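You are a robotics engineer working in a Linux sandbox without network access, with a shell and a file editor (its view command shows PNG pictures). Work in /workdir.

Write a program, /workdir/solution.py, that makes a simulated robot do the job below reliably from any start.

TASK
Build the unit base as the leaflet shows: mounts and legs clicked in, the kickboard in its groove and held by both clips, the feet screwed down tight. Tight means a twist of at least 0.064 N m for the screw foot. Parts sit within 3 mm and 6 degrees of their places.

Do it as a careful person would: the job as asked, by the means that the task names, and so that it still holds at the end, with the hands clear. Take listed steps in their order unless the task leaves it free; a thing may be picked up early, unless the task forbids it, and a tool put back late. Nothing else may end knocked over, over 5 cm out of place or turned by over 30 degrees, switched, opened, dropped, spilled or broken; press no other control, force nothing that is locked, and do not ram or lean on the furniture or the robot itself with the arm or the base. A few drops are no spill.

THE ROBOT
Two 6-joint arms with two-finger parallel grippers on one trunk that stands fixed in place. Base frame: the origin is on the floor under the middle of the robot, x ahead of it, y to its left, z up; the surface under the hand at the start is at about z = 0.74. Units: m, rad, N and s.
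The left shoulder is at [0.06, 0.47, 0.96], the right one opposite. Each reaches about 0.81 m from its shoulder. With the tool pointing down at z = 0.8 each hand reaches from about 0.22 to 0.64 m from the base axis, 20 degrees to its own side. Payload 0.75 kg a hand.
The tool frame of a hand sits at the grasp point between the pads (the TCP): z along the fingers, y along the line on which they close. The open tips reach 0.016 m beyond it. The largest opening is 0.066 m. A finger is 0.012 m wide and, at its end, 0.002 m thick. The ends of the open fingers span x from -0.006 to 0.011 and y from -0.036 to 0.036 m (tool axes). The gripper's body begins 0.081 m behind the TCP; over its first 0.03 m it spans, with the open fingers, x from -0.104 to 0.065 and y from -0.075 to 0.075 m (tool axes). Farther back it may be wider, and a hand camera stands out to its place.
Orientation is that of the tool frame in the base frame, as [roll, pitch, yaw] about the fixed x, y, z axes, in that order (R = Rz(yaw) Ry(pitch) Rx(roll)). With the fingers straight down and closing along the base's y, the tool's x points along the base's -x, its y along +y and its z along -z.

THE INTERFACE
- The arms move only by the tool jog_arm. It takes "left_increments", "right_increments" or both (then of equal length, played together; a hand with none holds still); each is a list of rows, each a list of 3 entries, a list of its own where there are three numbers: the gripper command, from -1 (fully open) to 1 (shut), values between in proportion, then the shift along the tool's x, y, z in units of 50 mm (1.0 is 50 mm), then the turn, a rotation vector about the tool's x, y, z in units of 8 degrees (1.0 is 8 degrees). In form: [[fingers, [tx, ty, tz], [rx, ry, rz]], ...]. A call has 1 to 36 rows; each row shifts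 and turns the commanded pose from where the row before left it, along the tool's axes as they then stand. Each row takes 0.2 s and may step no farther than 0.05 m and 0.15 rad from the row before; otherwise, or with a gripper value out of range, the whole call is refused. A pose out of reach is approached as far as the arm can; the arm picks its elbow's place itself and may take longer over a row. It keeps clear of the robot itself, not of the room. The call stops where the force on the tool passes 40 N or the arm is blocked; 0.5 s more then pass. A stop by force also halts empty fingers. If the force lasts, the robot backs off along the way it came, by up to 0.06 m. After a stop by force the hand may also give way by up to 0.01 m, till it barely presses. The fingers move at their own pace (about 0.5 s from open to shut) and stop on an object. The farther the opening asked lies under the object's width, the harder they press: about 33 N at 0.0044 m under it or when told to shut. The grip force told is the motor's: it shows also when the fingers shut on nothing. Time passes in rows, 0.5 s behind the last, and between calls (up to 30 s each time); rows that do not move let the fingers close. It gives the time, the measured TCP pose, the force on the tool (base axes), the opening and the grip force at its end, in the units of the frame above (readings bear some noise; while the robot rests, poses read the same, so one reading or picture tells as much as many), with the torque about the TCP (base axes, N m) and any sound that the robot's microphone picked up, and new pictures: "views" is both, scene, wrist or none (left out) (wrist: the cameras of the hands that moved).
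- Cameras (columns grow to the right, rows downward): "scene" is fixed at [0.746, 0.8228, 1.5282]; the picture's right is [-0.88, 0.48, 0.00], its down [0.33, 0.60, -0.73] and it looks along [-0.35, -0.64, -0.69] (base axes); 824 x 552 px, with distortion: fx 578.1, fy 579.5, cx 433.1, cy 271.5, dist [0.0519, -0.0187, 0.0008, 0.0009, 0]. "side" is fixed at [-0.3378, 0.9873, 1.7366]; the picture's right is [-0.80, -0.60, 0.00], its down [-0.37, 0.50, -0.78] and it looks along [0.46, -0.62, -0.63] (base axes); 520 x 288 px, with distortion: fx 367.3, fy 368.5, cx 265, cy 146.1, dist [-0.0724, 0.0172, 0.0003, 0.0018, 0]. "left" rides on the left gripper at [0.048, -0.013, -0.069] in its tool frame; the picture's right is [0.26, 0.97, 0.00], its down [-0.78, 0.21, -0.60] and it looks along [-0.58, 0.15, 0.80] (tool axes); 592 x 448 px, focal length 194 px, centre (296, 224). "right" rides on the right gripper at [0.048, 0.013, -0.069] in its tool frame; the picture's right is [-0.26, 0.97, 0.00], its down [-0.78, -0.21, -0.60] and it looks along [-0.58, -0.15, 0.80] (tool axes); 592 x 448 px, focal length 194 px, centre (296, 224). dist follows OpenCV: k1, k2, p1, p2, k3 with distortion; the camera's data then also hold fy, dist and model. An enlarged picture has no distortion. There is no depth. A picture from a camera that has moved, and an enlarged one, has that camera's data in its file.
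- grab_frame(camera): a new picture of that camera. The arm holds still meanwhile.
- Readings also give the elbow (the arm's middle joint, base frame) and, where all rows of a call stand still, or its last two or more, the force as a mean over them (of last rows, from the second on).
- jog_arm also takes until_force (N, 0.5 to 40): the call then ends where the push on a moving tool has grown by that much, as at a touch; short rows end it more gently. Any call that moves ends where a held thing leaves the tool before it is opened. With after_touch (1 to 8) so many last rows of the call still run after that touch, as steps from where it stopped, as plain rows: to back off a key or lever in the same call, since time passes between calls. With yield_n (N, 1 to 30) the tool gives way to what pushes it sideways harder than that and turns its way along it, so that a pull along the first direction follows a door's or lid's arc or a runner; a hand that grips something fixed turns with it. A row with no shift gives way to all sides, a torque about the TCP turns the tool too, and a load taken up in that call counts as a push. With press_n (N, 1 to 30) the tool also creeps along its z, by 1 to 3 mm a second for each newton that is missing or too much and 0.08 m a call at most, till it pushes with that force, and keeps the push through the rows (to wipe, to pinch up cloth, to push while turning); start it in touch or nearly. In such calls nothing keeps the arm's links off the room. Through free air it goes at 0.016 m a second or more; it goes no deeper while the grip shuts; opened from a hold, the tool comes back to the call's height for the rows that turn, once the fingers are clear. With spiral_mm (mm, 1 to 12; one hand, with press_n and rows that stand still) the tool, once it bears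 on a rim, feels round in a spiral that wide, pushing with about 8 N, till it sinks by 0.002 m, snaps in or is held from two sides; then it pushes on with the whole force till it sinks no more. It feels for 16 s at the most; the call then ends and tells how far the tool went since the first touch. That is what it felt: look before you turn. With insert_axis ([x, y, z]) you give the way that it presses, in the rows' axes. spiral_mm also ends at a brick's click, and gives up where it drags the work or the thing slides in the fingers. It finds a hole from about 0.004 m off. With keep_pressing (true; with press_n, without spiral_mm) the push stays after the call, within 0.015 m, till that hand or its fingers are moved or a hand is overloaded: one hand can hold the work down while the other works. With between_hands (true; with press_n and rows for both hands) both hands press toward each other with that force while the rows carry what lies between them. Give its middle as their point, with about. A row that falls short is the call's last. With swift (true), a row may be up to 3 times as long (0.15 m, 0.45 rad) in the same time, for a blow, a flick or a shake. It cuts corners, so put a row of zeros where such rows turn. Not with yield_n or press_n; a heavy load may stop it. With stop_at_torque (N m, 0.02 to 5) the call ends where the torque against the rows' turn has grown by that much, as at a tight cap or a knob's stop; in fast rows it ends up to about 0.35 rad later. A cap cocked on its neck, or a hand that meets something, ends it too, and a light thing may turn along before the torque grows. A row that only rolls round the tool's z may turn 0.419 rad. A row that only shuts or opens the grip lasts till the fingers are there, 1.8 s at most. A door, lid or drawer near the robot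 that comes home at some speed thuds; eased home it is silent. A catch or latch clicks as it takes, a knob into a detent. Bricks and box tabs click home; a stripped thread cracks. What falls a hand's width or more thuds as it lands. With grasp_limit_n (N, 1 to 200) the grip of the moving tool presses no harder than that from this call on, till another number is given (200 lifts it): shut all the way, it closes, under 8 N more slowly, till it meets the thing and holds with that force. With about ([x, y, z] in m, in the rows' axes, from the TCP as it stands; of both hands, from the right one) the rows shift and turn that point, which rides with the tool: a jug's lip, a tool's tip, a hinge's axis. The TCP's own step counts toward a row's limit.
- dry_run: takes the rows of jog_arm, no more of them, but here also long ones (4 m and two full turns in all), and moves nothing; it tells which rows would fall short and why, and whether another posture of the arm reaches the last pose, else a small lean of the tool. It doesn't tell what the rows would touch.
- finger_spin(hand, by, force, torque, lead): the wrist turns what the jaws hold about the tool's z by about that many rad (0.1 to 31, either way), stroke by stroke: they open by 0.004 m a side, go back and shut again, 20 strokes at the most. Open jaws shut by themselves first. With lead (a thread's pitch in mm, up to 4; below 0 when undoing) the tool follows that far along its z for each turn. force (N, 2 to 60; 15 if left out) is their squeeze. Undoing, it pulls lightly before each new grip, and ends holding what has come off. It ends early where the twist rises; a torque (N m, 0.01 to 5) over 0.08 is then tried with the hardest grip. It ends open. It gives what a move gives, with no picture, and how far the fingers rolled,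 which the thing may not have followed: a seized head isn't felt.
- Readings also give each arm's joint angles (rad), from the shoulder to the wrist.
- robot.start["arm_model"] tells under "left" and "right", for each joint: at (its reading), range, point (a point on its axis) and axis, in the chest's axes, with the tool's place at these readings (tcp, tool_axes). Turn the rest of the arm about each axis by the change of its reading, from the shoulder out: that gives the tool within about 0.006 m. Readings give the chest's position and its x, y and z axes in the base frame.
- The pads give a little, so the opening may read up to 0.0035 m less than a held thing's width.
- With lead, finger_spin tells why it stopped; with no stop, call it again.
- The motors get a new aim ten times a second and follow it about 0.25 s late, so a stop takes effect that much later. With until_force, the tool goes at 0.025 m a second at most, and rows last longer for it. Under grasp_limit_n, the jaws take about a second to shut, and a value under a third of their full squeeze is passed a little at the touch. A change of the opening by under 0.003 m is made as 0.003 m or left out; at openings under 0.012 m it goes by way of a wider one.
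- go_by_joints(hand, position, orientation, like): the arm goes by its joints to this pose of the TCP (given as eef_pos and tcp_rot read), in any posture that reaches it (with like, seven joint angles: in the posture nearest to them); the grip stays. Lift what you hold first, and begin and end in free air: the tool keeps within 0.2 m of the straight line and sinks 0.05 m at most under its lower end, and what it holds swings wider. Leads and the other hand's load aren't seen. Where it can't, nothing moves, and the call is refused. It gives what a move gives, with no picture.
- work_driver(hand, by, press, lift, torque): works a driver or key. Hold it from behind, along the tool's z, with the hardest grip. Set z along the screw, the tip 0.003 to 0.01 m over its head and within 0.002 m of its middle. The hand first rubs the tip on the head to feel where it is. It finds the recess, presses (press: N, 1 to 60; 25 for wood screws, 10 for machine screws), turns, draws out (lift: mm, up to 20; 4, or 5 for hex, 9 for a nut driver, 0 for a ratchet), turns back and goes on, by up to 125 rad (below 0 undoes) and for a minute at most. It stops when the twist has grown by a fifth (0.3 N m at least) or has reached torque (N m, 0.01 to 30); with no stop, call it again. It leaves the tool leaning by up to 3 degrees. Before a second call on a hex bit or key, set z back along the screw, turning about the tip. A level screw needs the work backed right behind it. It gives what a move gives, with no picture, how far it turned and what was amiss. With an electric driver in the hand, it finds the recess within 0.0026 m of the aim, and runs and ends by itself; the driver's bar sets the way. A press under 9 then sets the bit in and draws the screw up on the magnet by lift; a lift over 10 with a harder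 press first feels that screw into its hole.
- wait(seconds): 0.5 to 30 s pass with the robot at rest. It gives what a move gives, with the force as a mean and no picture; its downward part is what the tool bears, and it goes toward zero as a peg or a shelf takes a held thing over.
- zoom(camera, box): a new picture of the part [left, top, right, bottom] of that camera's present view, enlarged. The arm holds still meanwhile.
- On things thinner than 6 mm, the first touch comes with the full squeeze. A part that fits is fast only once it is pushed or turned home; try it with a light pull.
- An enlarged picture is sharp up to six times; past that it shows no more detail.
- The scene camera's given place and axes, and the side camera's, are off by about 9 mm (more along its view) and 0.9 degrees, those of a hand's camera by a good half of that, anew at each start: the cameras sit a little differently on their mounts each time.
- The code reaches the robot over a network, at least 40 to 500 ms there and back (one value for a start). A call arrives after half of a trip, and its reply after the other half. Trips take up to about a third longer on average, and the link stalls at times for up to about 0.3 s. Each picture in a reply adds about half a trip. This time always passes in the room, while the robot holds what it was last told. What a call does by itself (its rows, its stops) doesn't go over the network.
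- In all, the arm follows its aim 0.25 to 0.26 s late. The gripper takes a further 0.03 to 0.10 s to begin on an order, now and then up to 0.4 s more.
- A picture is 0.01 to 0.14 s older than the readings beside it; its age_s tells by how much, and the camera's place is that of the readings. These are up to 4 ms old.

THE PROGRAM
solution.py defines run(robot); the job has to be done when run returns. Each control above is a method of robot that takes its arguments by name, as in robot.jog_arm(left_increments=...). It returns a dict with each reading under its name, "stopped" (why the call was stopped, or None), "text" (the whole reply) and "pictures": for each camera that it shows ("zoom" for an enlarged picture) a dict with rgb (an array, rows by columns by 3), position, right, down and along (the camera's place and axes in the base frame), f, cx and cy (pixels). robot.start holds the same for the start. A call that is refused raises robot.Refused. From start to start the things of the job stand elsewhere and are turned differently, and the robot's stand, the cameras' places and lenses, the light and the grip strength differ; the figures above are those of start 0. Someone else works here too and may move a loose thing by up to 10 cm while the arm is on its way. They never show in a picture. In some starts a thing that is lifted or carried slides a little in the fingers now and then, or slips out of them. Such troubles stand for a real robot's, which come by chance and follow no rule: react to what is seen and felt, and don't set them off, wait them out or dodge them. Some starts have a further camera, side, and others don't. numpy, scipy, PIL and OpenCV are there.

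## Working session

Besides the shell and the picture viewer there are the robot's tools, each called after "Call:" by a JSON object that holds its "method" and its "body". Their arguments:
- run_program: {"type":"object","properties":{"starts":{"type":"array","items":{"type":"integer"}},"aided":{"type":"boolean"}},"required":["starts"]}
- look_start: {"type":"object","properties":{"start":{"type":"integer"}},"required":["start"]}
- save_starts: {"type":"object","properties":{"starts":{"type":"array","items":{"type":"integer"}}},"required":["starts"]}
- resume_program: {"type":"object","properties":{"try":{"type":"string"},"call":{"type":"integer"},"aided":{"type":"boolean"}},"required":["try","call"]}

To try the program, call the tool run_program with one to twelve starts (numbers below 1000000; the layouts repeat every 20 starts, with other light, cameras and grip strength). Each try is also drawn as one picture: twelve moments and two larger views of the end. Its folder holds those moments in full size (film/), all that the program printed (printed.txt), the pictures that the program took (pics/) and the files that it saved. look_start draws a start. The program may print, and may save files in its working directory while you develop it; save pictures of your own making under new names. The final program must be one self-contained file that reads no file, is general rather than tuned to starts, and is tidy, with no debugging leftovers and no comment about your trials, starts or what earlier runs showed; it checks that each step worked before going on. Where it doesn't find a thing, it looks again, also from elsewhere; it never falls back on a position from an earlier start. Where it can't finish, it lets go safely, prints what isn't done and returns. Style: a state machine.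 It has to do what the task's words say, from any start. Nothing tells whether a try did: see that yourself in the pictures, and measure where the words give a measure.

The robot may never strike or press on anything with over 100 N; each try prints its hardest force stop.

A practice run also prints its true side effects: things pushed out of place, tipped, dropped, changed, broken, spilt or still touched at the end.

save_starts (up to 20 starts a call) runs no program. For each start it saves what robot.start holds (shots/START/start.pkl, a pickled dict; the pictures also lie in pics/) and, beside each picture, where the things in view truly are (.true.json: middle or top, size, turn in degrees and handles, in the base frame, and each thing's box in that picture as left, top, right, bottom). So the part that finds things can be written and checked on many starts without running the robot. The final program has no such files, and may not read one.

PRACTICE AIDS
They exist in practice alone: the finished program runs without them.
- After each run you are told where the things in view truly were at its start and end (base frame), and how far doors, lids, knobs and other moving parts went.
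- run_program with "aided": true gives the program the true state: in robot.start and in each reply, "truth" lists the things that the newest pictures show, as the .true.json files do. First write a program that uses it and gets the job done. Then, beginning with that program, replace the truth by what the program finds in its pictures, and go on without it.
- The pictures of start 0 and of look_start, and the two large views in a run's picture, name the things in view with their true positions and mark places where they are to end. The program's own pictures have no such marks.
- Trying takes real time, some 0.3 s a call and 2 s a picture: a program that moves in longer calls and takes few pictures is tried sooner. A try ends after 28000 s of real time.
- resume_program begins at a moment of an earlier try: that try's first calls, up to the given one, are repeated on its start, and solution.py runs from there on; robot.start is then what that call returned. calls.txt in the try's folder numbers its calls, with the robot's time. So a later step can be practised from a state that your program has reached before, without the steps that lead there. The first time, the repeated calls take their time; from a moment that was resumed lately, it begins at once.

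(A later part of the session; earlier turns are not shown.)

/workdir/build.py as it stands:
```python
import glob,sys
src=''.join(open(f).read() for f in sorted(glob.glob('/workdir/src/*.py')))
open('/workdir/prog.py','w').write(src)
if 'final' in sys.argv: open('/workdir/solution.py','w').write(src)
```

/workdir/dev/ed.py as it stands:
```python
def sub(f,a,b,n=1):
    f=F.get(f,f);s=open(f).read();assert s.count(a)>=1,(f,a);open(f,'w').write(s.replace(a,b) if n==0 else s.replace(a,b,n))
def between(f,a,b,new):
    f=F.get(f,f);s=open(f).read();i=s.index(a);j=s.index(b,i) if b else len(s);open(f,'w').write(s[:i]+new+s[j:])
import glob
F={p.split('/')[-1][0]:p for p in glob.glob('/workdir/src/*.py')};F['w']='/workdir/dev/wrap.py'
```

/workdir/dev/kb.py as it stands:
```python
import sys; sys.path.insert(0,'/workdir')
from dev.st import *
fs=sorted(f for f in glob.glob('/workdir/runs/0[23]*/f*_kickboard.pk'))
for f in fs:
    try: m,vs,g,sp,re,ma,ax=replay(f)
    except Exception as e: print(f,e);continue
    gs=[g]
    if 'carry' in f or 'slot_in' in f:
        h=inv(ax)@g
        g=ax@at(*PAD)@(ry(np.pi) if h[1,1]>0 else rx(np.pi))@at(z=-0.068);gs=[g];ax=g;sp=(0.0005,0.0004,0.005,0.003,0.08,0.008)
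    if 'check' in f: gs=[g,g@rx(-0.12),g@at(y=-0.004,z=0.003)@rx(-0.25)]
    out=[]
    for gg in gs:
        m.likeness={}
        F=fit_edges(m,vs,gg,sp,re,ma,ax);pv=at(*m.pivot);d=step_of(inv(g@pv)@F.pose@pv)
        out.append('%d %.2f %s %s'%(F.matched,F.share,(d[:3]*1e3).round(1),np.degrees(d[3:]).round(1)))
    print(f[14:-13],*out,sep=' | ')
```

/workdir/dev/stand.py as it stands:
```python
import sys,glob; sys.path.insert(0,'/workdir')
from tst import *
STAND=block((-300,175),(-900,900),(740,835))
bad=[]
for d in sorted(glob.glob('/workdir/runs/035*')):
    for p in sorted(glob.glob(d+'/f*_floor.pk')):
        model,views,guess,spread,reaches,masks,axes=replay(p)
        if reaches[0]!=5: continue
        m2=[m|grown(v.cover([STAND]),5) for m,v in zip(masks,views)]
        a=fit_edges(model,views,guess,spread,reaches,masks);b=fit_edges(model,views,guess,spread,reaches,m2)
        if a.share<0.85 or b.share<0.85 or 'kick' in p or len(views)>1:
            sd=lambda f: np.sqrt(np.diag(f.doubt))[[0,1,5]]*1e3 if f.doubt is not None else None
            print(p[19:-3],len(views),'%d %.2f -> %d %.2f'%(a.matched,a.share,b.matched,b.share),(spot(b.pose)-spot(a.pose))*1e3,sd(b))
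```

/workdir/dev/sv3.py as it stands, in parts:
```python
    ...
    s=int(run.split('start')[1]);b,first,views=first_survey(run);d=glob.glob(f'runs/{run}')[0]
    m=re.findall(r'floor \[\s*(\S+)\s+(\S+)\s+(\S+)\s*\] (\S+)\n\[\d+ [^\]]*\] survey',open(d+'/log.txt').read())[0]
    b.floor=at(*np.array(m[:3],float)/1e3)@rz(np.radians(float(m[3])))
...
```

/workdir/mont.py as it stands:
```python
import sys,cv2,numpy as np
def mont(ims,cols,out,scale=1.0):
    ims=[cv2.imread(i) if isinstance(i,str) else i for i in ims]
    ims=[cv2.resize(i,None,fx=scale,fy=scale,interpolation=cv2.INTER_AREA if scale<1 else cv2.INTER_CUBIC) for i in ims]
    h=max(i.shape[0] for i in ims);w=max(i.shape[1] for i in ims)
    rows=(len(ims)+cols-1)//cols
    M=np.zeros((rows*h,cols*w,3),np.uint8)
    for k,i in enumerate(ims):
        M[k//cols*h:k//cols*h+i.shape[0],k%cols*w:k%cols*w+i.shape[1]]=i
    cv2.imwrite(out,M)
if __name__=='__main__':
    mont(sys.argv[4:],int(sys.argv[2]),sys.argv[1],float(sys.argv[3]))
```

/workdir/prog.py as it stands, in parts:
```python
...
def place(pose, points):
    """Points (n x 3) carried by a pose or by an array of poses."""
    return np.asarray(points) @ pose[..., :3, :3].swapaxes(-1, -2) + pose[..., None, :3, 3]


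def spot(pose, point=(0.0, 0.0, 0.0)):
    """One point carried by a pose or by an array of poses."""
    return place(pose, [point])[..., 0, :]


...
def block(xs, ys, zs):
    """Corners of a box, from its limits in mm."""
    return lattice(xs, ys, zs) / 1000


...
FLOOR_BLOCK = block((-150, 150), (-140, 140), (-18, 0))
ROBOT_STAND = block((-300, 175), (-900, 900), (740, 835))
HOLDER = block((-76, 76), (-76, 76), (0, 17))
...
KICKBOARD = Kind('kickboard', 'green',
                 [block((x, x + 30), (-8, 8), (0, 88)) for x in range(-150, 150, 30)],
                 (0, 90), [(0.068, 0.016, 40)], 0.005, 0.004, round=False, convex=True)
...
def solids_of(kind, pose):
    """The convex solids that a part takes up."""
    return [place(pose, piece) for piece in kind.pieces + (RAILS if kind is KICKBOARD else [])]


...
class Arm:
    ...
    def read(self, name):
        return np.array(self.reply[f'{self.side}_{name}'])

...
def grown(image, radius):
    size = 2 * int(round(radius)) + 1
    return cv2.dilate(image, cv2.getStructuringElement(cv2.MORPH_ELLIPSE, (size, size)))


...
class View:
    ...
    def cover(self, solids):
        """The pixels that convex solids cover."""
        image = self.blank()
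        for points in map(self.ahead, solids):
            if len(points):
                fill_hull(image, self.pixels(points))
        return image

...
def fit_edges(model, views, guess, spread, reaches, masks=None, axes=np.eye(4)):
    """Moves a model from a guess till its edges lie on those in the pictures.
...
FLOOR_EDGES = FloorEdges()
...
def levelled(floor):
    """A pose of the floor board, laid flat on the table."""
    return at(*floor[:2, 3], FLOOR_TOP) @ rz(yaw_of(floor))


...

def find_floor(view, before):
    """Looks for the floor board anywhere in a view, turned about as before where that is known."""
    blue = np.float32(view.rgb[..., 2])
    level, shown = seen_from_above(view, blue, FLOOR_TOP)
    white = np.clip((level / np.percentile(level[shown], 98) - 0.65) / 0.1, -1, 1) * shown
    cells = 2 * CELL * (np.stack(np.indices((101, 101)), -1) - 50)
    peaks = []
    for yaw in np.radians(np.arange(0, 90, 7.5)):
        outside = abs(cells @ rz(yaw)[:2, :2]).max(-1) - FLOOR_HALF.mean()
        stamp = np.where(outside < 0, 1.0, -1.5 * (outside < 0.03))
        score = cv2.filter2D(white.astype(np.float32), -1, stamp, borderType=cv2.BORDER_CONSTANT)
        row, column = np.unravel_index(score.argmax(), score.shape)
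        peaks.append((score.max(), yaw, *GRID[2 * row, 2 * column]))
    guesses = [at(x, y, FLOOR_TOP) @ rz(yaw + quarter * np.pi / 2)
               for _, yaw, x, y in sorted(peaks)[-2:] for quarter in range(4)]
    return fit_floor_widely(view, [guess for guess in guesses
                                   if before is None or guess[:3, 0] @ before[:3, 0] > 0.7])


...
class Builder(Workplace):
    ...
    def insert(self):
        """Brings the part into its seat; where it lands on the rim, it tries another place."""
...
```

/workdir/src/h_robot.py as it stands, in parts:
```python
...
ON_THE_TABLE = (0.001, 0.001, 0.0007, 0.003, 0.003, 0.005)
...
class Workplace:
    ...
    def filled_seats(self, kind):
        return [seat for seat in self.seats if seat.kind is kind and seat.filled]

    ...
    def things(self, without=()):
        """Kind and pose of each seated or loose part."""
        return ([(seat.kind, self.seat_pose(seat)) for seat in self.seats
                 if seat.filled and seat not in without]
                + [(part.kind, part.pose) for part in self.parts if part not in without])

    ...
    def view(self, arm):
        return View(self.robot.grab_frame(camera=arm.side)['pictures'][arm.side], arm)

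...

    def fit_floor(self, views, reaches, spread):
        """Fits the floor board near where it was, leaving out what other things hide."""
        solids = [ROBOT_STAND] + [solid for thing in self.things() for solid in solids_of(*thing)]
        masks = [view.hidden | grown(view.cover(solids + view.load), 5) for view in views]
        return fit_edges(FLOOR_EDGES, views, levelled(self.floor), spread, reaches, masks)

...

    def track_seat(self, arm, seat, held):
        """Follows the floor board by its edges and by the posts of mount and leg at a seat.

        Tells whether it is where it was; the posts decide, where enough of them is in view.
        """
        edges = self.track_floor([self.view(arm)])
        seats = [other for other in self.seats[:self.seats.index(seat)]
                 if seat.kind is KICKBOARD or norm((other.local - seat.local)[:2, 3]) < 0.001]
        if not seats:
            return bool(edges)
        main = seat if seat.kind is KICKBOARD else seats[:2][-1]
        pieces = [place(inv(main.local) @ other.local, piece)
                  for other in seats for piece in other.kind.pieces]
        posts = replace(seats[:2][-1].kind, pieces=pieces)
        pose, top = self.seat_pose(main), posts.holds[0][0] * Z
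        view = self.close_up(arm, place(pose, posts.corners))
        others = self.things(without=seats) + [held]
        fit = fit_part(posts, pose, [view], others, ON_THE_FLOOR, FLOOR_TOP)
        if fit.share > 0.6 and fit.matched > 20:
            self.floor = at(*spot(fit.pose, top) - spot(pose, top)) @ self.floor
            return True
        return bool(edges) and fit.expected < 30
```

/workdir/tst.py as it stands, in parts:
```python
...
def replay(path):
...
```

View /workdir/v/a.png

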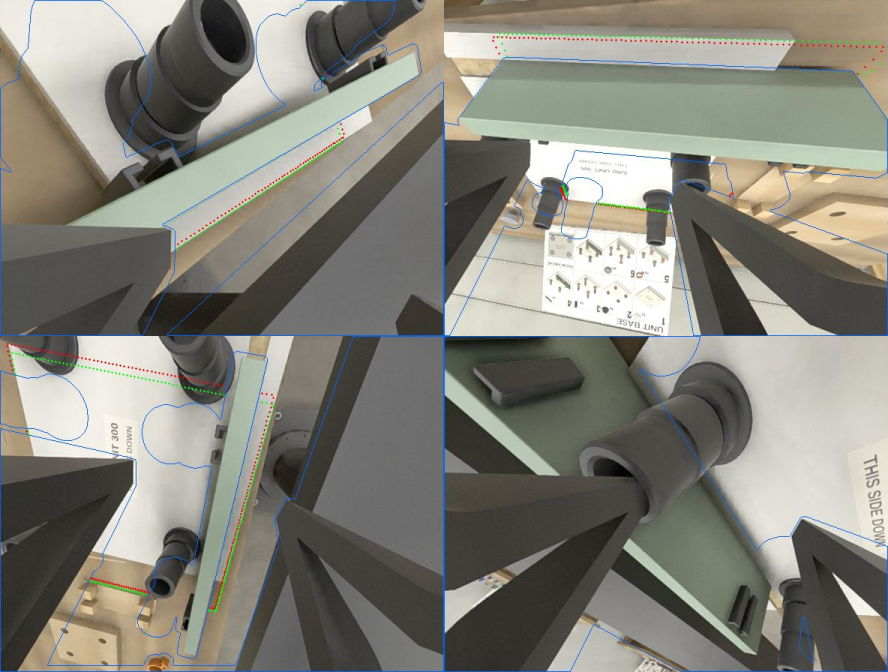

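```bash
cd /workdir/dev; export OMP_NUM_THREADS=1; cp ../old/src_040/h_robot.py ../src/h_robot.py; python3 - <<'EOF'
from ed import *
between('h','    def fit_floor(self','    def track_seat(','''    def fit_floor(self, views, reaches, spread, shaded=False):
        """Fits the floor board near where it was, leaving out what other things hide.

        shaded: the strip beyond the kickboard, which may lie in deep shadow, is left out too.
        """
        solids = [ROBOT_STAND] + [solid for thing in self.things() for solid in solids_of(*thing)]
        solids += [place(self.floor, FLOOR_STRIP)] * shaded
        masks = [view.hidden | grown(view.cover(solids + view.load), 5) for view in views]
        return fit_edges(FLOOR_EDGES, views, levelled(self.floor), spread, reaches, masks)

    def track_floor(self, views):
        """Follows the floor board, which may have slid; gives the fit, or None if there is none."""
        for reaches, looseness in (((5, 3, 2), 1), ((20, 12, 7, 4, 2), [10, 10, 1, 1, 1, 10])):
            fit = self.fit_floor(views, reaches, np.multiply(ON_THE_TABLE, looseness))
            if fit.share > 0.8 or fit.expected < 20:
                self.floor = fit.pose
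                return fit
        if self.filled_seats(KICKBOARD):
            fit = self.fit_floor(views, (5, 3, 2), ON_THE_TABLE, shaded=True)
            if fit.share > 0.9 and fit.matched > 60:
                self.floor = fit.pose
                return fit
        return None

''')
sub('b','ROBOT_STAND =','FLOOR_STRIP = block((-150, 150), (-140, -120), (-18, 0))\nROBOT_STAND =')
EOF
cd ..; python3 build.py; grep -n "unpackbits" -B12 -A6 dev/stand.py | head -50; grep -n "def loadfit\|def load" -A14 tst.py | head -40
```

```text
(no output)
```

```bash
cd /workdir; cat dev/stand.py | head -20; grep -n "\.pk\b\|def " tst.py dev/kb.py | head -30
```

```text
import sys,glob; sys.path.insert(0,'/workdir')
from tst import *
STAND=block((-300,175),(-900,900),(740,835))
bad=[]
for d in sorted(glob.glob('/workdir/runs/035*')):
    for p in sorted(glob.glob(d+'/f*_floor.pk')):
        model,views,guess,spread,reaches,masks,axes=replay(p)
        if reaches[0]!=5: continue
        m2=[m|grown(v.cover([STAND]),5) for m,v in zip(masks,views)]
        a=fit_edges(model,views,guess,spread,reaches,masks);b=fit_edges(model,views,guess,spread,reaches,m2)
        if a.share<0.85 or b.share<0.85 or 'kick' in p or len(views)>1:
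            sd=lambda f: np.sqrt(np.diag(f.doubt))[[0,1,5]]*1e3 if f.doubt is not None else None
            print(p[19:-3],len(views),'%d %.2f -> %d %.2f'%(a.matched,a.share,b.matched,b.share),(spot(b.pose)-spot(a.pose))*1e3,sd(b))
tst.py:5:def start(s):
tst.py:7:def draw(v,model,T,im=None,col=(0,255,0),hidden=None):
tst.py:13:def survey(n):
tst.py:24:def true_parts(s,floor=None):
tst.py:36:def replay(path):
dev/kb.py:3:fs=sorted(f for f in glob.glob('/workdir/runs/0[23]*/f*_kickboard.pk'))
```

```bash
cd /workdir; export OMP_NUM_THREADS=1; cat > dev/strip.py <<'EOF'
import sys,glob,re; sys.path.insert(0,'/workdir')
from tst import *
for d in sorted(glob.glob('/workdir/runs/03[679]*')+glob.glob('/workdir/runs/040*')):
    L=open(d+'/log.txt').read().splitlines();seen=False
    for l in L:
        seen|='] true_up' in l
        w=l.split()
        if seen and w[:1]==['fit'] and w[1].endswith('_floor') and 'find_floor' not in w[1] and float(w[3])<=0.8:
            model,views,guess,spread,reaches,masks,axes=replay(f'{d}/{w[1]}.pk')
            if reaches[0]!=5: continue
            m2=[m|grown(v.cover([place(guess,FLOOR_STRIP)]),5) for m,v in zip(masks,views)]
            b=fit_edges(model,views,guess,spread,reaches,m2)
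            if b.expected>=20: print(d[14:],w[1],w[2],w[3],'-> %d %.2f'%(b.matched,b.share),((spot(b.pose)-spot(guess))*1e3).round(1),'ACCEPT' if b.share>0.9 and b.matched>60 else '', None if b.doubt is None else round(np.sqrt(b.doubt[0,0])*1e3,2))
EOF
timeout 400 python3 dev/strip.py | cut -c1-130 | tail -40
```

```text
036_start140 f0993_07_check_floor 240 0.78 -> 149 1.00 [0.1 0.2 0.1] ACCEPT 0.46
037_start147 f0832_90_check_floor 152 0.52 -> 33 0.25 [-0.6  0.1 -0.6]  0.86
037_start147 f0841_93_check_floor 69 0.36 -> 9 0.08 [-0.4  0.4 -0.5]  0.78
037_start147 f0855_96_check_floor 216 0.58 -> 40 0.27 [-1.1  0.2 -0.5]  0.65
037_start147 f1681_00_check_floor 119 0.69 -> 43 1.00 [ 0.3  0.2 -0. ]  0.84
040_start230 f0947_00_check_floor 138 0.66 -> 117 1.00 [-0.1 -0.2  0.1] ACCEPT 0.54
040_start230 f0960_03_check_floor 147 0.57 -> 94 0.98 [-0.  -0.   0.1] ACCEPT 0.46
040_start230 f0993_19_check_floor 93 0.56 -> 83 1.00 [ 0.  0. -0.] ACCEPT 0.48
040_start230 f1745_05_check_floor 133 0.54 -> 96 1.00 [-0.3 -0.1 -0. ] ACCEPT 0.45
040_start230 f1755_08_check_floor 177 0.57 -> 155 1.00 [ 0.  -0.2 -0. ] ACCEPT 0.45
040_start230 f1767_11_check_floor 201 0.71 -> 123 1.00 [-0.1  0.1  0. ] ACCEPT 0.4
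040_start230 f1817_24_check_floor 64 0.62 -> 23 1.00 [-0.1  0.4  0.1]  0.64
040_start230 f1827_27_check_floor 179 0.73 -> 165 1.00 [-0.   0.5  0. ] ACCEPT 0.38
040_start230 f1843_30_check_floor 142 0.51 -> 119 1.00 [ 0.   0.4 -0. ] ACCEPT 0.42
040_start230 f1869_42_check_floor 57 0.50 -> 41 1.00 [-0.  -0.3 -0.1]  0.59
```

```bash
cd /workdir; python3 build.py final; cp solution.py old/solution_041.py; cp -r src old/src_041; awk 'length>100' solution.py; python3 -m pyflakes solution.py 2>&1 | head; grep -nE "open\(|pickle|truth|aided|sys\.|os\." solution.py | head; sed -n 1,40p solution.py
```

```text
python3.13: No module named pyflakes
"""Builds the unit base: mounts, legs, kickboard, clips and feet, in the leaflet's order.

The program is a state machine (class Builder). It calibrates both arms on the floor board,
finds the parts with the hand cameras, and brings each part to its seat, by way of the board
where one grasp cannot do it. Poses are 4 x 4 matrices in the base frame; units are m, rad, N.
"""
import copy
import itertools
from dataclasses import dataclass, field, replace

import cv2
import numpy as np
from numpy.linalg import inv, norm
from scipy import ndimage
from scipy.linalg import block_diag
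from scipy.optimize import least_squares
from scipy.spatial import ConvexHull
from scipy.spatial.transform import Rotation


class Trouble(Exception):
    """A step did not work out; the robot has to let go and look again."""


# ---------------------------------------------------------------------------------- geometry

X, Y, Z = np.eye(3)


def at(x=0.0, y=0.0, z=0.0):
    """A translation, or an array of them."""
    p = np.stack(np.broadcast_arrays(x, y, z), -1)
    pose = np.zeros(p.shape[:-1] + (4, 4)) + np.eye(4)
    pose[..., :3, 3] = p
    return pose


def about(axis, angle):
    """A turn about a coordinate axis, or an array of them."""
    pose = np.zeros(np.shape(angle) + (4, 4)) + np.eye(4)
```

Call:
{"method": "run_program", "body": {"starts": [301,302,304,307,309,315]}}

```text
start 301: the program ran to its end; ended at 2523 s after 1483 calls; force stops 0; side effects: none; picture: runs/041_start301/film.png
truly, at the start (base frame, m): unit floor middle [0.385, 0.063, 0.749], turned -91.0 degrees; kickboard middle [0.453, 0.26, 0.789], turned 178.0 degrees; kickboard clip middle [0.3, 0.536, 0.748], turned -142.0 degrees; kickboard clip middle [0.323, 0.341, 0.748], turned -69.0 degrees; leg mount middle [0.382, 0.565, 0.757], turned -101.0 degrees; unit leg middle [0.23, -0.166, 0.758], turned -132.0 degrees; screw foot middle [0.608, -0.077, 0.758], turned 27.0 degrees; leg mount middle [0.417, 0.374, 0.764], turned -90.0 degrees; unit leg middle [0.335, -0.148, 0.758], turned -44.0 degrees; screw foot middle [0.635, -0.211, 0.758], turned -168.0 degrees; leg mount middle [0.504, 0.567, 0.757], turned -22.0 degrees; unit leg middle [0.436, -0.136, 0.782], turned -87.0 degrees; screw foot middle [0.293, -0.313, 0.758], turned -65.0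 degrees; leg mount middle [0.503, 0.374, 0.764], turned -90.0 degrees; unit leg middle [0.5, -0.154, 0.782], turned -88.0 degrees; screw foot middle [0.488, -0.432, 0.758], turned -129.0 degrees
truly, at the end (base frame, m): unit floor middle [0.348, 0.023, 0.749], turned -92.0 degrees; kickboard middle [0.24, 0.03, 0.797], turned -92.0 degrees; kickboard clip middle [0.269, -0.073, 0.822], turned -94.0 degrees; kickboard clip middle [0.277, 0.127, 0.822], turned -94.0 degrees; leg mount middle [0.276, -0.074, 0.765], turned 172.0 degrees; unit leg middle [0.442, 0.119, 0.805], turned -130.0 degrees; screw foot middle [0.442, 0.119, 0.845], turned 13.0 degrees; leg mount middle [0.284, 0.126, 0.765], turned -117.0 degrees; unit leg middle [0.284, 0.126, 0.805], turned -152.0 degrees; screw foot middle [0.284, 0.126, 0.845], turned -121.0 degrees; leg mount middle [0.434, -0.081, 0.765], turned -167.0 degrees; unit leg middle [0.434, -0.081, 0.805], turned -77.0 degrees; screw foot middle [0.434, -0.081, 0.845], turned -49.0 degrees; leg mount middle [0.442, 0.119, 0.765], turned -110.0 degrees; unit leg middle [0.276, -0.074, 0.805], turned -71.0 degrees; screw foot middle [0.276, -0.074, 0.845], turned -74.0 degrees
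The unit base is built.

start 302: the program ran to its end; ended at 3115 s after 1624 calls; force stops 0; side effects: none; picture: runs/041_start302/film.png
truly, at the start (base frame, m): unit floor middle [0.51, -0.053, 0.749], turned -87.0 degrees; kickboard middle [0.411, 0.158, 0.789], turned 175.0 degrees; kickboard clip middle [0.354, 0.409, 0.748], turned -166.0 degrees; kickboard clip middle [0.374, 0.302, 0.748], turned 162.0 degrees; leg mount middle [0.455, 0.343, 0.764], turned -92.0 degrees; unit leg middle [0.317, -0.246, 0.782], turned -95.0 degrees; screw foot middle [0.283, -0.484, 0.758], turned 23.0 degrees; leg mount middle [0.453, 0.257, 0.764], turned -92.0 degrees; unit leg middle [0.317, -0.167, 0.782], turned -87.0 degrees; screw foot middle [0.467, -0.557, 0.758], turned -163.0 degrees; leg mount middle [0.593, 0.461, 0.757], turned -143.0 degrees; unit leg middle [0.443, -0.276, 0.758], turned 151.0 degrees; screw foot middle [0.304, -0.336, 0.758], turned 10.0 degrees; leg mount middle [0.62, 0.159, 0.757], turned -110.0 degrees; unit leg middle [0.641, -0.298, 0.758], turned 103.0 degrees; screw foot middle [0.561, -0.325, 0.759], turned 142.0 degrees
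truly, at the end (base frame, m): unit floor middle [0.352, -0.059, 0.749], turned -81.0 degrees; kickboard middle [0.245, -0.076, 0.797], turned -81.0 degrees; kickboard clip middle [0.262, 0.028, 0.822], turned -81.0 degrees; kickboard clip middle [0.294, -0.169, 0.822], turned -81.0 degrees; leg mount middle [0.457, -0.143, 0.765], turned 166.0 degrees; unit leg middle [0.301, -0.168, 0.805], turned -84.0 degrees; screw foot middle [0.425, 0.055, 0.845], turned -6.0 degrees; leg mount middle [0.301, -0.168, 0.765], turned -113.0 degrees; unit leg middle [0.457, -0.143, 0.805], turned -141.0 degrees; screw foot middle [0.457, -0.143, 0.845], turned -111.0 degrees; leg mount middle [0.269, 0.029, 0.765], turned -177.0 degrees; unit leg middle [0.425, 0.055, 0.805], turned -40.0 degrees; screw foot middle [0.269, 0.029, 0.845], turned 47.0 degrees; leg mount middle [0.425, 0.055, 0.765], turned -10.0 degrees; unit leg middle [0.269, 0.029, 0.805], turned 172.0 degrees; screw foot middle [0.301, -0.168, 0.845], turned 121.0 degrees
pick: the mount is not under the hand
The unit base is built.

start 304: the program ran to its end; ended at 3134 s after 1655 calls; force stops 0; side effects: none; picture: runs/041_start304/film.png
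truly, at the start (base frame, m): unit floor middle [0.385, -0.044, 0.749], turned -92.0 degrees; kickboard middle [0.385, 0.16, 0.789], turned 174.0 degrees; kickboard clip middle [0.264, 0.437, 0.748], turned -19.0 degrees; kickboard clip middle [0.276, 0.273, 0.748], turned 44.0 degrees; leg mount middle [0.395, 0.384, 0.764], turned -97.0 degrees; unit leg middle [0.285, -0.305, 0.758], turned 174.0 degrees; screw foot middle [0.447, -0.563, 0.758], turned 34.0 degrees; leg mount middle [0.384, 0.298, 0.764], turned -97.0 degrees; unit leg middle [0.317, -0.236, 0.758], turned -176.0 degrees; screw foot middle [0.61, -0.351, 0.758], turned 25.0 degrees; leg mount middle [0.71, 0.283, 0.757], turned -101.0 degrees; unit leg middle [0.426, -0.258, 0.758], turned -35.0 degrees; screw foot middle [0.268, -0.426, 0.758], turned 28.0 degrees; leg mount middle [0.469, 0.287, 0.764], turned -97.0 degrees; unit leg middle [0.561, -0.271, 0.758], turned 174.0 degrees; screw foot middle [0.697, -0.344, 0.758], turned 35.0 degrees
truly, at the end (base frame, m): unit floor middle [0.349, -0.034, 0.749], turned -91.0 degrees; kickboard middle [0.242, -0.031, 0.797], turned -91.0 degrees; kickboard clip middle [0.272, -0.132, 0.822], turned -92.0 degrees; kickboard clip middle [0.277, 0.068, 0.822], turned -92.0 degrees; leg mount middle [0.437, -0.136, 0.765], turned 143.0 degrees; unit leg middle [0.279, -0.133, 0.805], turned 121.0 degrees; screw foot middle [0.437, -0.136, 0.845], turned 69.0 degrees; leg mount middle [0.442, 0.064, 0.765], turned -101.0 degrees; unit leg middle [0.437, -0.136, 0.805], turned 134.0 degrees; screw foot middle [0.279, -0.133, 0.845], turned 109.0 degrees; leg mount middle [0.279, -0.133, 0.765], turned -158.0 degrees; unit leg middle [0.284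, 0.067, 0.805], turned 123.0 degrees; screw foot middle [0.284, 0.067, 0.845], turned -170.0 degrees; leg mount middle [0.284, 0.067, 0.765], turned -109.0 degrees; unit leg middle [0.442, 0.064, 0.805], turned 6.0 degrees; screw foot middle [0.442, 0.064, 0.845], turned 17.0 degrees
pick: the leg is not under the hand
The unit base is built.

start 307: the program ran to its end; ended at 3111 s after 1767 calls; force stops 0; side effects: none; picture: runs/041_start307/film.png
truly, at the start (base frame, m): unit floor middle [0.435, 0.013, 0.749], turned -91.0 degrees; kickboard middle [0.417, 0.217, 0.789], turned 175.0 degrees; kickboard clip middle [0.285, 0.494, 0.748], turned 102.0 degrees; kickboard clip middle [0.339, 0.403, 0.748], turned -36.0 degrees; leg mount middle [0.468, 0.422, 0.764], turned -94.0 degrees; unit leg middle [0.292, -0.263, 0.758], turned 84.0 degrees; screw foot middle [0.317, -0.387, 0.758], turned 64.0 degrees; leg mount middle [0.462, 0.336, 0.764], turned -94.0 degrees; unit leg middle [0.358, -0.233, 0.758], turned 79.0 degrees; screw foot middle [0.426, -0.508, 0.758], turned 158.0 degrees; leg mount middle [0.672, 0.268, 0.757], turned 54.0 degrees; unit leg middle [0.43, -0.2, 0.782], turned -75.0 degrees; screw foot middle [0.631, -0.358, 0.758], turned -122.0 degrees; leg mount middle [0.548, 0.33, 0.764], turned -94.0 degrees; unit leg middle [0.624, -0.166, 0.758], turned -132.0 degrees; screw foot middle [0.509, -0.186, 0.758], turned 103.0 degrees
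truly, at the end (base frame, m): unit floor middle [0.35, 0.013, 0.749], turned -96.0 degrees; kickboard middle [0.243, 0.025, 0.797], turned -96.0 degrees; kickboard clip middle [0.265, -0.079, 0.822], turned -97.0 degrees; kickboard clip middle [0.286, 0.121, 0.822], turned -96.0 degrees; leg mount middle [0.272, -0.079, 0.765], turned -106.0 degrees; unit leg middle [0.294, 0.12, 0.805], turned 156.0 degrees; screw foot middle [0.451, 0.102, 0.845], turned -141.0 degrees; leg mount middle [0.451, 0.102, 0.765], turned -97.0 degrees; unit leg middle [0.451, 0.102, 0.805], turned -164.0 degrees; screw foot middle [0.272, -0.079, 0.845], turned -148.0 degrees; leg mount middle [0.429, -0.096, 0.765], turned 6.0 degrees; unit leg middle [0.272, -0.079, 0.805], turned -65.0 degrees; screw foot middle [0.294, 0.12, 0.845], turned -55.0 degrees; leg mount middle [0.294, 0.12, 0.765], turned -132.0 degrees; unit leg middle [0.429, -0.096, 0.805], turned -39.0 degrees; screw foot middle [0.429, -0.096, 0.845], turned -173.0 degrees
carry: the leg has left the jaws
check: the floor board is not where it was
check: the kickboard is not in its seat
The unit base is built.

start 309: the program ran to its end; ended at 2854 s after 1543 calls; force stops 0; side effects: none; picture: runs/041_start309/film.png
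truly, at the start (base frame, m): unit floor middle [0.481, 0.057, 0.749], turned -89.0 degrees; kickboard middle [0.526, 0.276, 0.789], turned -172.0 degrees; kickboard clip middle [0.324, 0.511, 0.748], turned -80.0 degrees; kickboard clip middle [0.368, 0.376, 0.748], turned -100.0 degrees; leg mount middle [0.488, 0.575, 0.757], turned 84.0 degrees; unit leg middle [0.349, -0.159, 0.758], turned 67.0 degrees; screw foot middle [0.347, -0.252, 0.758], turned 43.0 degrees; leg mount middle [0.507, 0.367, 0.764], turned -90.0 degrees; unit leg middle [0.477, -0.155, 0.758], turned 1.0 degrees; screw foot middle [0.69, -0.381, 0.758], turned -95.0 degrees; leg mount middle [0.708, 0.451, 0.757], turned 155.0 degrees; unit leg middle [0.534, -0.141, 0.758], turned 50.0 degrees; screw foot middle [0.511, -0.45, 0.758], turned 162.0 degrees; leg mount middle [0.593, 0.367, 0.764], turned -90.0 degrees; unit leg middle [0.632, -0.169, 0.782], turned -57.0 degrees; screw foot middle [0.647, -0.25, 0.758], turned -159.0 degrees
truly, at the end (base frame, m): unit floor middle [0.35, -0.003, 0.749], turned -84.0 degrees; kickboard middle [0.242, -0.014, 0.797], turned -84.0 degrees; kickboard clip middle [0.284, -0.11, 0.822], turned -84.0 degrees; kickboard clip middle [0.266, 0.089, 0.822], turned -84.0 degrees; leg mount middle [0.43, 0.105, 0.765], turned 48.0 degrees; unit leg middle [0.43, 0.105, 0.805], turned 154.0 degrees; screw foot middle [0.292, -0.109, 0.845], turned 63.0 degrees; leg mount middle [0.273, 0.09, 0.765], turned -109.0 degrees; unit leg middle [0.292, -0.109, 0.805], turned 3.0 degrees; screw foot middle [0.43, 0.105, 0.845], turned -79.0 degrees; leg mount middle [0.449, -0.094, 0.765], turned 117.0 degrees; unit leg middle [0.273, 0.09, 0.805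], turned -71.0 degrees; screw foot middle [0.449, -0.094, 0.845], turned -154.0 degrees; leg mount middle [0.292, -0.109, 0.765], turned -119.0 degrees; unit leg middle [0.449, -0.094, 0.805], turned -35.0 degrees; screw foot middle [0.273, 0.09, 0.845], turned -117.0 degrees
examine: the leg is not where it was
The unit base is built.

start 315: the program ran to its end; ended at 2928 s after 1461 calls; force stops 0; side effects: none; picture: runs/041_start315/film.png
truly, at the start (base frame, m): unit floor middle [0.412, 0.004, 0.749], turned -94.0 degrees; kickboard middle [0.46, 0.213, 0.789], turned -179.0 degrees; kickboard clip middle [0.294, 0.397, 0.748], turned -164.0 degrees; kickboard clip middle [0.322, 0.289, 0.748], turned -24.0 degrees; leg mount middle [0.424, 0.408, 0.757], turned 78.0 degrees; unit leg middle [0.289, -0.205, 0.782], turned -90.0 degrees; screw foot middle [0.377, -0.285, 0.758], turned 75.0 degrees; leg mount middle [0.559, 0.328, 0.764], turned -99.0 degrees; unit leg middle [0.373, -0.201, 0.782], turned -97.0 degrees; screw foot middle [0.273, -0.306, 0.758], turned -94.0 degrees; leg mount middle [0.658, 0.399, 0.764], turned -99.0 degrees; unit leg middle [0.452, -0.226, 0.782], turned -97.0 degrees; screw foot middle [0.642, -0.245, 0.758], turned 68.0 degrees; leg mount middle [0.644, 0.314, 0.764], turned -99.0 degrees; unit leg middle [0.535, -0.215, 0.758], turned 15.0 degrees; screw foot middle [0.604, -0.348, 0.758], turned -81.0 degrees
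truly, at the end (base frame, m): unit floor middle [0.359, 0.013, 0.749], turned -96.0 degrees; kickboard middle [0.252, 0.024, 0.797], turned -96.0 degrees; kickboard clip middle [0.275, -0.079, 0.822], turned -97.0 degrees; kickboard clip middle [0.295, 0.12, 0.822], turned -97.0 degrees; leg mount middle [0.439, -0.096, 0.765], turned 10.0 degrees; unit leg middle [0.302, 0.119, 0.805], turned -130.0 degrees; screw foot middle [0.282, -0.08, 0.845], turned 108.0 degrees; leg mount middle [0.302, 0.119, 0.765], turned -117.0 degrees; unit leg middle [0.282, -0.08, 0.805], turned -85.0 degrees; screw foot middle [0.459, 0.103, 0.845], turned -7.0 degrees; leg mount middle [0.459, 0.103, 0.765], turned -139.0 degrees; unit leg middle [0.439, -0.096, 0.805], turned -90.0 degrees; screw foot middle [0.302, 0.119, 0.845], turned 111.0 degrees; leg mount middle [0.282, -0.08, 0.765], turned -145.0 degrees; unit leg middle [0.459, 0.103, 0.805], turned -167.0 degrees; screw foot middle [0.439, -0.096, 0.845], turned -63.0 degrees
The unit base is built.
```

```bash
cd /workdir; ls runs/041_start301 runs/041_start301/film; tail -32 runs/041_start301/calls.txt | cut -c1-150; ls runs/041_start301/pics | tail -12
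```

```text
runs/041_start301:
calls.txt
film
film.png
pics
printed.txt
solution.py

runs/041_start301/film:
00_0s.png
01_56s.png
02_121s.png
03_214s.png
04_370s.png
05_569s.png
06_909s.png
07_1120s.png
08_1378s.png
09_1697s.png
10_2089s.png
11_2523s.png
1452 2477.0 s jog_arm
1453 2478.0 s jog_arm
1454 2478.8 s jog_arm
1455 2478.9 s zoom
1456 2481.0 s jog_arm
1457 2483.0 s jog_arm
1458 2485.0 s jog_arm
1459 2487.0 s jog_arm
1460 2488.9 s jog_arm
1461 2489.9 s jog_arm
1462 2490.7 s jog_arm
1463 2491.8 s jog_arm
1464 2492.5 s jog_arm
1465 2493.3 s jog_arm
1466 2494.1 s jog_arm
1467 2494.9 s jog_arm
1468 2496.1 s jog_arm
1469 2497.5 s jog_arm
1470 2498.3 s jog_arm
1471 2500.5 s jog_arm
1472 2502.2 s jog_arm
1473 2506.2 s jog_arm
1474 2507.6 s jog_arm
1475 2507.7 s zoom
1476 2511.8 s jog_arm
1477 2512.6 s jog_arm
1478 2512.7 s zoom
1479 2514.1 s jog_arm
1480 2514.9 s jog_arm
1481 2515.7 s jog_arm
1482 2517.0 s jog_arm
1483 2522.7 s jog_arm
960_zoom.json
960_zoom.png
965_zoom.json
965_zoom.png
971_zoom.json
971_zoom.png
983_zoom.json
983_zoom.png
984_right.json
984_right.png
985_zoom.json
985_zoom.png
```

```bash
cd /workdir; python3 mont.py v/a.png 2 1 runs/041_start301/pics/1475_zoom.png runs/041_start301/pics/1478_zoom.png; grep -n "zoom\|grab" runs/041_start301/calls.txt | awk '{print $1}' | cut -d: -f2 | tr '\n' ' ' | cut -c 300-900; echo; sed -n 60,243p src/e_view.py
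```

```text
6 394 395 399 404 410 421 422 423 440 441 445 449 455 467 468 480 485 491 502 503 519 524 530 542 543 544 561 562 568 573 579 592 593 605 609 615 627 628 646 651 657 668 669 670 687 688 694 714 717 720 725 736 737 738 764 767 772 788 791 796 801 807 817 818 819 836 837 842 847 853 865 866 867 888 889 892 895 896 901 906 912 923 924 925 940 941 947 948 961 974 992 1029 1035 1040 1046 1057 1058 1059 1074 1075 1081 1082 1099 1113 1130 1168 1174 1179 1185 1195 1196 1197 1212 1213 1219 1220 1233 1249 1262 1298 1305 1309 1314 1325 1326 1327 1343 1344 1350 1351 1364 1381 1401 1441 1447 1450 1455 1475 

        """Which points lie in the picture and are not hidden."""
        pixels = self.pixels(points)
        inside = ((pixels > 3) & (pixels < self.size - 4)).all(-1) & (self.depth(points) > 0.02)
        cells = np.clip(np.round(pixels), 0, self.size - 1).astype(int)
        return inside & (hidden[cells[..., 1], cells[..., 0]] == 0)

    def ahead(self, points):
        """The corners of a convex solid, once all that is not before the camera is cut off."""
        depth = self.depth(points) - 0.012
        near, far = points[depth <= 0], points[depth > 0, None]
        share = depth[depth > 0, None] / (depth[depth > 0, None] - depth[depth <= 0])
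        return np.vstack([far[:, 0], (far + share[..., None] * (near - far)).reshape(-1, 3)])

    def cover(self, solids):
        """The pixels that convex solids cover."""
        image = self.blank()
        for points in map(self.ahead, solids):
            if len(points):
                fill_hull(image, self.pixels(points))
        return image

    def likeness(self, colour):
        """How much each pixel looks like a colour, from 0 to 1."""
        if self.classes is None:
            self.classes = {name: np.uint8(255 * image + 0.5)
                            for name, image in colour_classes(self).items()}
        return self.classes[colour] / np.float32(255)


def shades(view):
    return np.log(cv2.GaussianBlur(np.float32(view.rgb), (0, 0), 0.8) + 8)


def learn_colours(arm, views, floor):
    """Notes how the table's wood and the white floor board look to an arm's camera."""
    wood, white = [], []
    for view in views:
        top = view.cover([place(floor, FLOOR_BLOCK)]) > 0
        near = view.cover([place(floor, FLOOR_BLOCK * [1.6, 1.6, 1])]) > 0
        colours = shades(view)
        white.append(colours[top & (view.hidden == 0)])
        wood.append(colours[near & ~top & (view.hidden == 0)])
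    wood, white = np.concatenate(wood), np.median(np.concatenate(white), 0)
    arm.wood = np.median(wood[(wood - white) @ [1, 0, -1] > 0.25], 0)
    arm.white = white[0] - arm.wood[0]


def colour_classes(view):
    """The likeness to each colour, judged against the table's wood."""
    red, green, blue = np.moveaxis(shades(view) - view.arm.wood.astype(np.float32), -1, 0)
    warm = red - blue
    greenish = soft((0.37 * warm - (red - green) - 0.06) / 0.012) * soft((red + 1.1) / 0.1)
    dull = soft((0.25 * np.maximum(-0.9 - red, 0) - 0.2 - warm) / 0.04) * (1 - greenish)
    white = soft((red - 0.7 * float(view.arm.white) + 0.03) / 0.03)
    orange = soft((warm - 0.2) / 0.04)
    return {'black': dull * soft((-0.4 - red) / 0.08),
            'grey': dull * soft((red + 0.65) / 0.1) * (1 - white),
            'orange': orange,
            'green': greenish,
            'pale': dull * soft((red + 0.4) / 0.1),
            'white': dull * white,
            'wood': (1 - dull - greenish) * (1 - orange)}


def own_likeness(view, colour, body, hidden):
    """The likeness to a part's colour; where the part is large, to the shades it shows here."""
    likeness = view.likeness(colour)
    inside, around = (body > 0) & (hidden == 0), (grown(body, 30) > body) & (hidden == 0)
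    bare = view.likeness('wood') + view.likeness('white') * (colour != 'grey')
    if min(inside.sum(), around.sum()) < 3000 or bare[inside].mean() > 0.6:
        return likeness
    bins = shades(view) @ [[7, 20, 30], [0, 0, -30], [0, -20, 0]] + [-12, 8, 10]
    bins = np.clip(bins, 0, 31).astype(int) @ [1024, 32, 1]
    inner, outer = (ndimage.gaussian_filter(
        np.bincount(bins[region], minlength=32 ** 3).reshape(32, 32, 32) / region.sum(), 0.7
    ).ravel()[bins] for region in (inside, around))
    return np.float32((inner + 2e-4 * likeness) / (inner + outer + 2e-4))


def peak_along(offsets, slope, score):
    """For each row, the place of the best-scoring local maximum of slope, and its score."""
    peaks = np.zeros(slope.shape, bool)
    peaks[:, 2:-2] = (slope[:, 2:-2] >= slope[:, 1:-3]) & (slope[:, 2:-2] > slope[:, 3:-1])
    score = np.where(peaks, score, 0) * np.exp(-0.5 * (offsets / (offsets[-1] - 3)) ** 2)
    rows, best = np.arange(len(slope)), np.clip(score.argmax(1), 1, len(offsets) - 2)
    before, top, after = (slope[rows, best + k] for k in (-1, 0, 1))
    between = 0.5 * (before - after) / np.minimum(before - 2 * top + after, -1e-6)
    return offsets[best] + np.clip(between, -1, 1) * (offsets[1] - offsets[0]), score[rows, best]


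def across(pixels, normals, reach):
    """Offsets along the normals of edge pixels, and the pixels there."""
    offsets = np.arange(-reach - 4, reach + 4.01, 0.5 if reach < 12 else 1.0)
    return offsets, pixels[:, None] + offsets[:, None] * normals[:, None]


def slope_along(image, offsets, line):
    stride = offsets[1] - offsets[0]
    return np.gradient(cv2.GaussianBlur(sample(image, line), (7, 1), 0.6 / stride), stride, axis=1)


class FloorEdges:
    """The rim, the groove and the holes of the floor board's white upper face."""

    pivot = np.zeros(3)

    def __init__(self):
        x, y = FLOOR_HALF
        loops = [np.array([(-x, low), (x, low), (x, high), (-x, high)])
                 for low, high in ((GROOVE[1], y), (-y, GROOVE[0]))]
        angle = -np.arange(20) * np.pi / 10
        loops += [hole + HOLE_RADIUS * np.c_[np.cos(angle), np.sin(angle)] for hole in HOLES]
        points, ways = [], []
        for loop in loops:
            for start, end in zip(loop, np.roll(loop, -1, 0)):
                count = max(int(norm(end - start) / 0.004), 1)
                points += [start + (end - start) * (k + 0.5) / count for k in range(count)]
                ways += [unit(end - start)] * count
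        self.points, self.ways = (np.pad(rows, ((0, 0), (0, 1))) for rows in (points, ways))

    def outline(self, view, pose, hidden):
        shown = view.shows(place(pose, self.points), hidden)
        points = self.points[shown]
        pixels = view.pixels(place(pose, points))
        way = unit(view.pixels(place(pose, points + 1e-4 * self.ways[shown])) - pixels)
        return points, pixels, way[:, ::-1] * [-1, 1]

    @staticmethod
    def search(view, pixels, normals, reach, hidden):
        blue = np.float32(view.rgb[..., 2])
        offsets, line = across(pixels, normals, reach)
        slope = -slope_along(blue, offsets, line)
        inner, outer = (sample(blue, line + k * normals[:, None]) for k in (-2.5, 2.5))
        white = np.percentile(inner.max(1), 70)
        fits = (inner > 0.55 * white) & (outer < 0.8 * inner) & (sample(hidden, line) == 0)
        shift, score = peak_along(offsets, slope, slope * fits)
        return shift, score > 0.03 * white, len(pixels)


class PartEdges:
    """The silhouette of a part against whatever has another colour, above some height."""

    def __init__(self, kind, above):
        self.kind, self.above, self.pivot = kind, above, np.array([0.0, 0.0, kind.holds[0][0]])
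        self.likeness = {}

    def outline(self, view, pose, hidden):
        points, normals = [np.zeros((0, 3))], [np.zeros((0, 2))]
        solids = [place(pose, hull) for hull in self.kind.hulls]
        for piece in filter(len, map(view.ahead, solids)):
            depth, pixels = view.depth(piece), view.pixels(piece)
            hull = cv2.convexHull(pixels.astype(np.float32), returnPoints=False)[:, 0]
            start, end = hull, np.roll(hull, -1)
            sides = pixels[end] - pixels[start]
            run = np.r_[0, np.cumsum(norm(sides, axis=1))]
            marks = np.arange(0, run[-1], np.clip(run[-1] / 80, 2, 5))
            side = np.searchsorted(run, marks, 'right') - 1
            share = (marks - run[side]) / np.diff(run)[side]
            start, end = start[side], end[side]
            share = share * depth[start] / (share * depth[start] + (1 - share) * depth[end])
            points.append(piece[start] + share[:, None] * (piece[end] - piece[start]))
            normals.append(unit(sides[side])[:, ::-1] * [1, -1])
        points, normals = np.concatenate(points), np.concatenate(normals)
        pixels, body = view.pixels(points), view.cover(solids)
        if view not in self.likeness:
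            self.likeness[view] = own_likeness(view, self.kind.colour, body, hidden)
        beyond = np.clip(np.round(pixels + 2.5 * normals), 0, view.size - 1).astype(int)
        keep = (view.shows(points, hidden) & (body[beyond[:, 1], beyond[:, 0]] == 0)
                & (points[:, 2] > self.above))
        return place(inv(pose), points[keep]), pixels[keep], normals[keep]

    def search(self, view, pixels, normals, reach, hidden):
        offsets, line = across(pixels, normals, reach)
        slope = norm(slope_along(np.float32(view.rgb), offsets, line), axis=2)
        likeness = self.likeness[view]
        inner, outer = (sample(likeness, line + k * normals[:, None]) for k in (-2.5, 2.5))
        edges = (slope > 3.5 * view.grain) & (sample(hidden, line) == 0)
        shift, score = peak_along(offsets, slope, edges * np.sqrt(slope) * inner * (1.15 - outer))
        blends = (score <= 0.25) & (outer[:, len(offsets) // 2] > 0.5)
        return shift, score > 0.25, len(pixels) - 0.6 * blends.sum()


@dataclass
class Fit:[ WARN:0@0.009] global loadsave.cpp:275 findDecoder imread_('runs/041_start301/pics/1475_zoom.png'): can't open/read file: check file path/integrity
[ WARN:0@0.009] global loadsave.cpp:275 findDecoder imread_('runs/041_start301/pics/1478_zoom.png'): can't open/read file: check file path/integrity
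Traceback (most recent call last):
  File "/workdir/mont.py", line 12, in <module>
    mont(sys.argv[4:],int(sys.argv[2]),sys.argv[1],float(sys.argv[3]))
    ~~~~^^^^^^^^^^^^^^^^^^^^^^^^^^^^^^^^^^^^^^^^^^^^^^^^^^^^^^^^^^^^^^
  File "/workdir/mont.py", line 4, in mont
    ims=[cv2.resize(i,None,fx=scale,fy=scale,interpolation=cv2.INTER_AREA if scale<1 else cv2.INTER_CUBIC) for i in ims]
         ~~~~~~~~~~^^^^^^^^^^^^^^^^^^^^^^^^^^^^^^^^^^^^^^^^^^^^^^^^^^^^^^^^^^^^^^^^^^^^^^^^^^^^^^^^^^^^^^^
cv2.error: OpenCV(4.12.0) /io/opencv/modules/imgproc/src/resize.cpp:4208: error: (-215:Assertion failed) !ssize.empty() in function 'resize'
```

View /workdir/v/a.png

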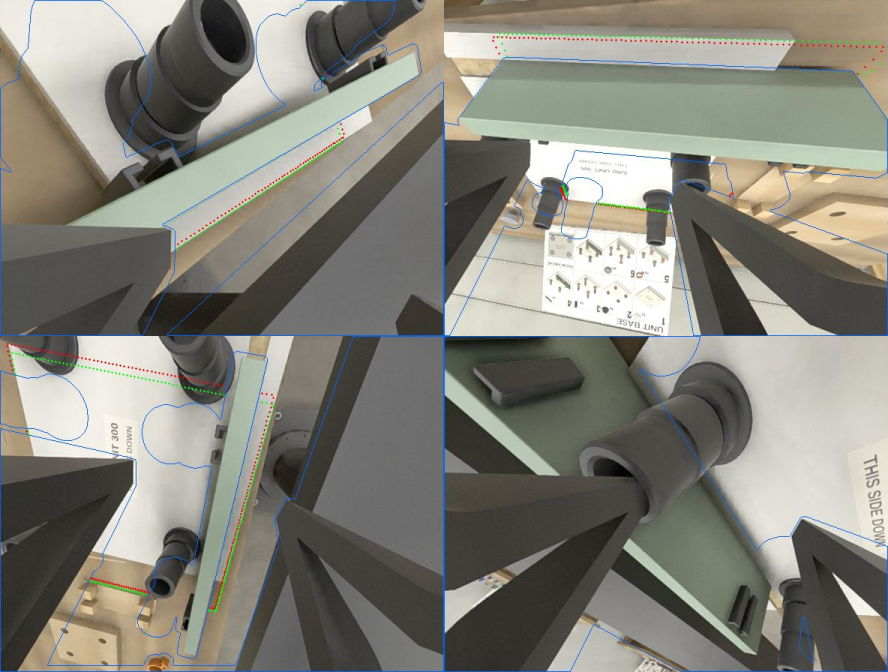

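```bash
cd /workdir; fs=$(ls runs/041_start301/pics/*zoom.png | sort -t/ -k4 -n | tail -2); echo $fs; python3 mont.py v/a.png 2 1 $fs; for f in $fs; do cat ${f%.png}.json | tr -d '\n ' | cut -c1-500; echo; done; grep -n "def fit_part" -A22 src/*.py | cut -d- -f3- ; grep -h "fit.*_check_kickboard" runs/03[79]*/log.txt runs/040*/log.txt | wc -l
```

```text
runs/041_start301/pics/1543_zoom.png runs/041_start301/pics/1546_zoom.png
{"position":[0.1485,-0.0072,0.9256],"right":[0.0033,0.9966,0.0822],"down":[0.3801,-0.0774,0.9217],"along":[0.9249,0.0282,-0.3791],"f":217.0,"cx":261.8,"cy":249.9,"age_s":0.123}

{"position":[0.1476,0.1302,0.9546],"right":[0.9264,0.0747,0.369],"down":[-0.0915,-0.906,0.4132],"along":[0.3651,-0.4166,-0.8326],"f":230.3,"cx":241.6,"cy":265.2,"age_s":0.124}

src/f_find.py:135:def fit_part(kind, guess, views, others, spread, above=0.0, axes=np.eye(4)):
    return fit_edges(PartEdges(kind, above), views, guess, spread, (7, 4, 2.5, 1.5),
                     masks_for(kind, guess, views, others), axes)


def fit_resting(kind, guess, views, others, support, spread=AT_REST):
    """Fits a part that rests on something; the fit is void where it would float or be sunk."""
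    under = support[footprint(place(guess, kind.corners))]
    fit = fit_part(kind, guess, views, others, spread, np.median(under) - 0.002)
    lowest = place(fit.pose, kind.corners)[:, 2].min()
    highest = under.max() + (0.011 if kind is MOUNT else 0.0065)
    solid = FLOOR_TOP if kind is FOOT and under.min() > FLOOR_TOP - 0.0005 else TABLE
    return fit if solid - 0.006 < lowest < highest else Fit(guess)


def merit(kind, fit):
    """Ranks fits. A foot's stem is seldom seen, so a foot is rather taken to stand on it."""
    return fit.matched * fit.share * (1.3 if kind is FOOT and tilt_of(fit.pose) < 1.2 else 1.0)


def turn_rails(pose, views):
    """The kickboard's pose, turned so that its rails lie on the side where dark is seen."""
    def darkness(pose):
83
```

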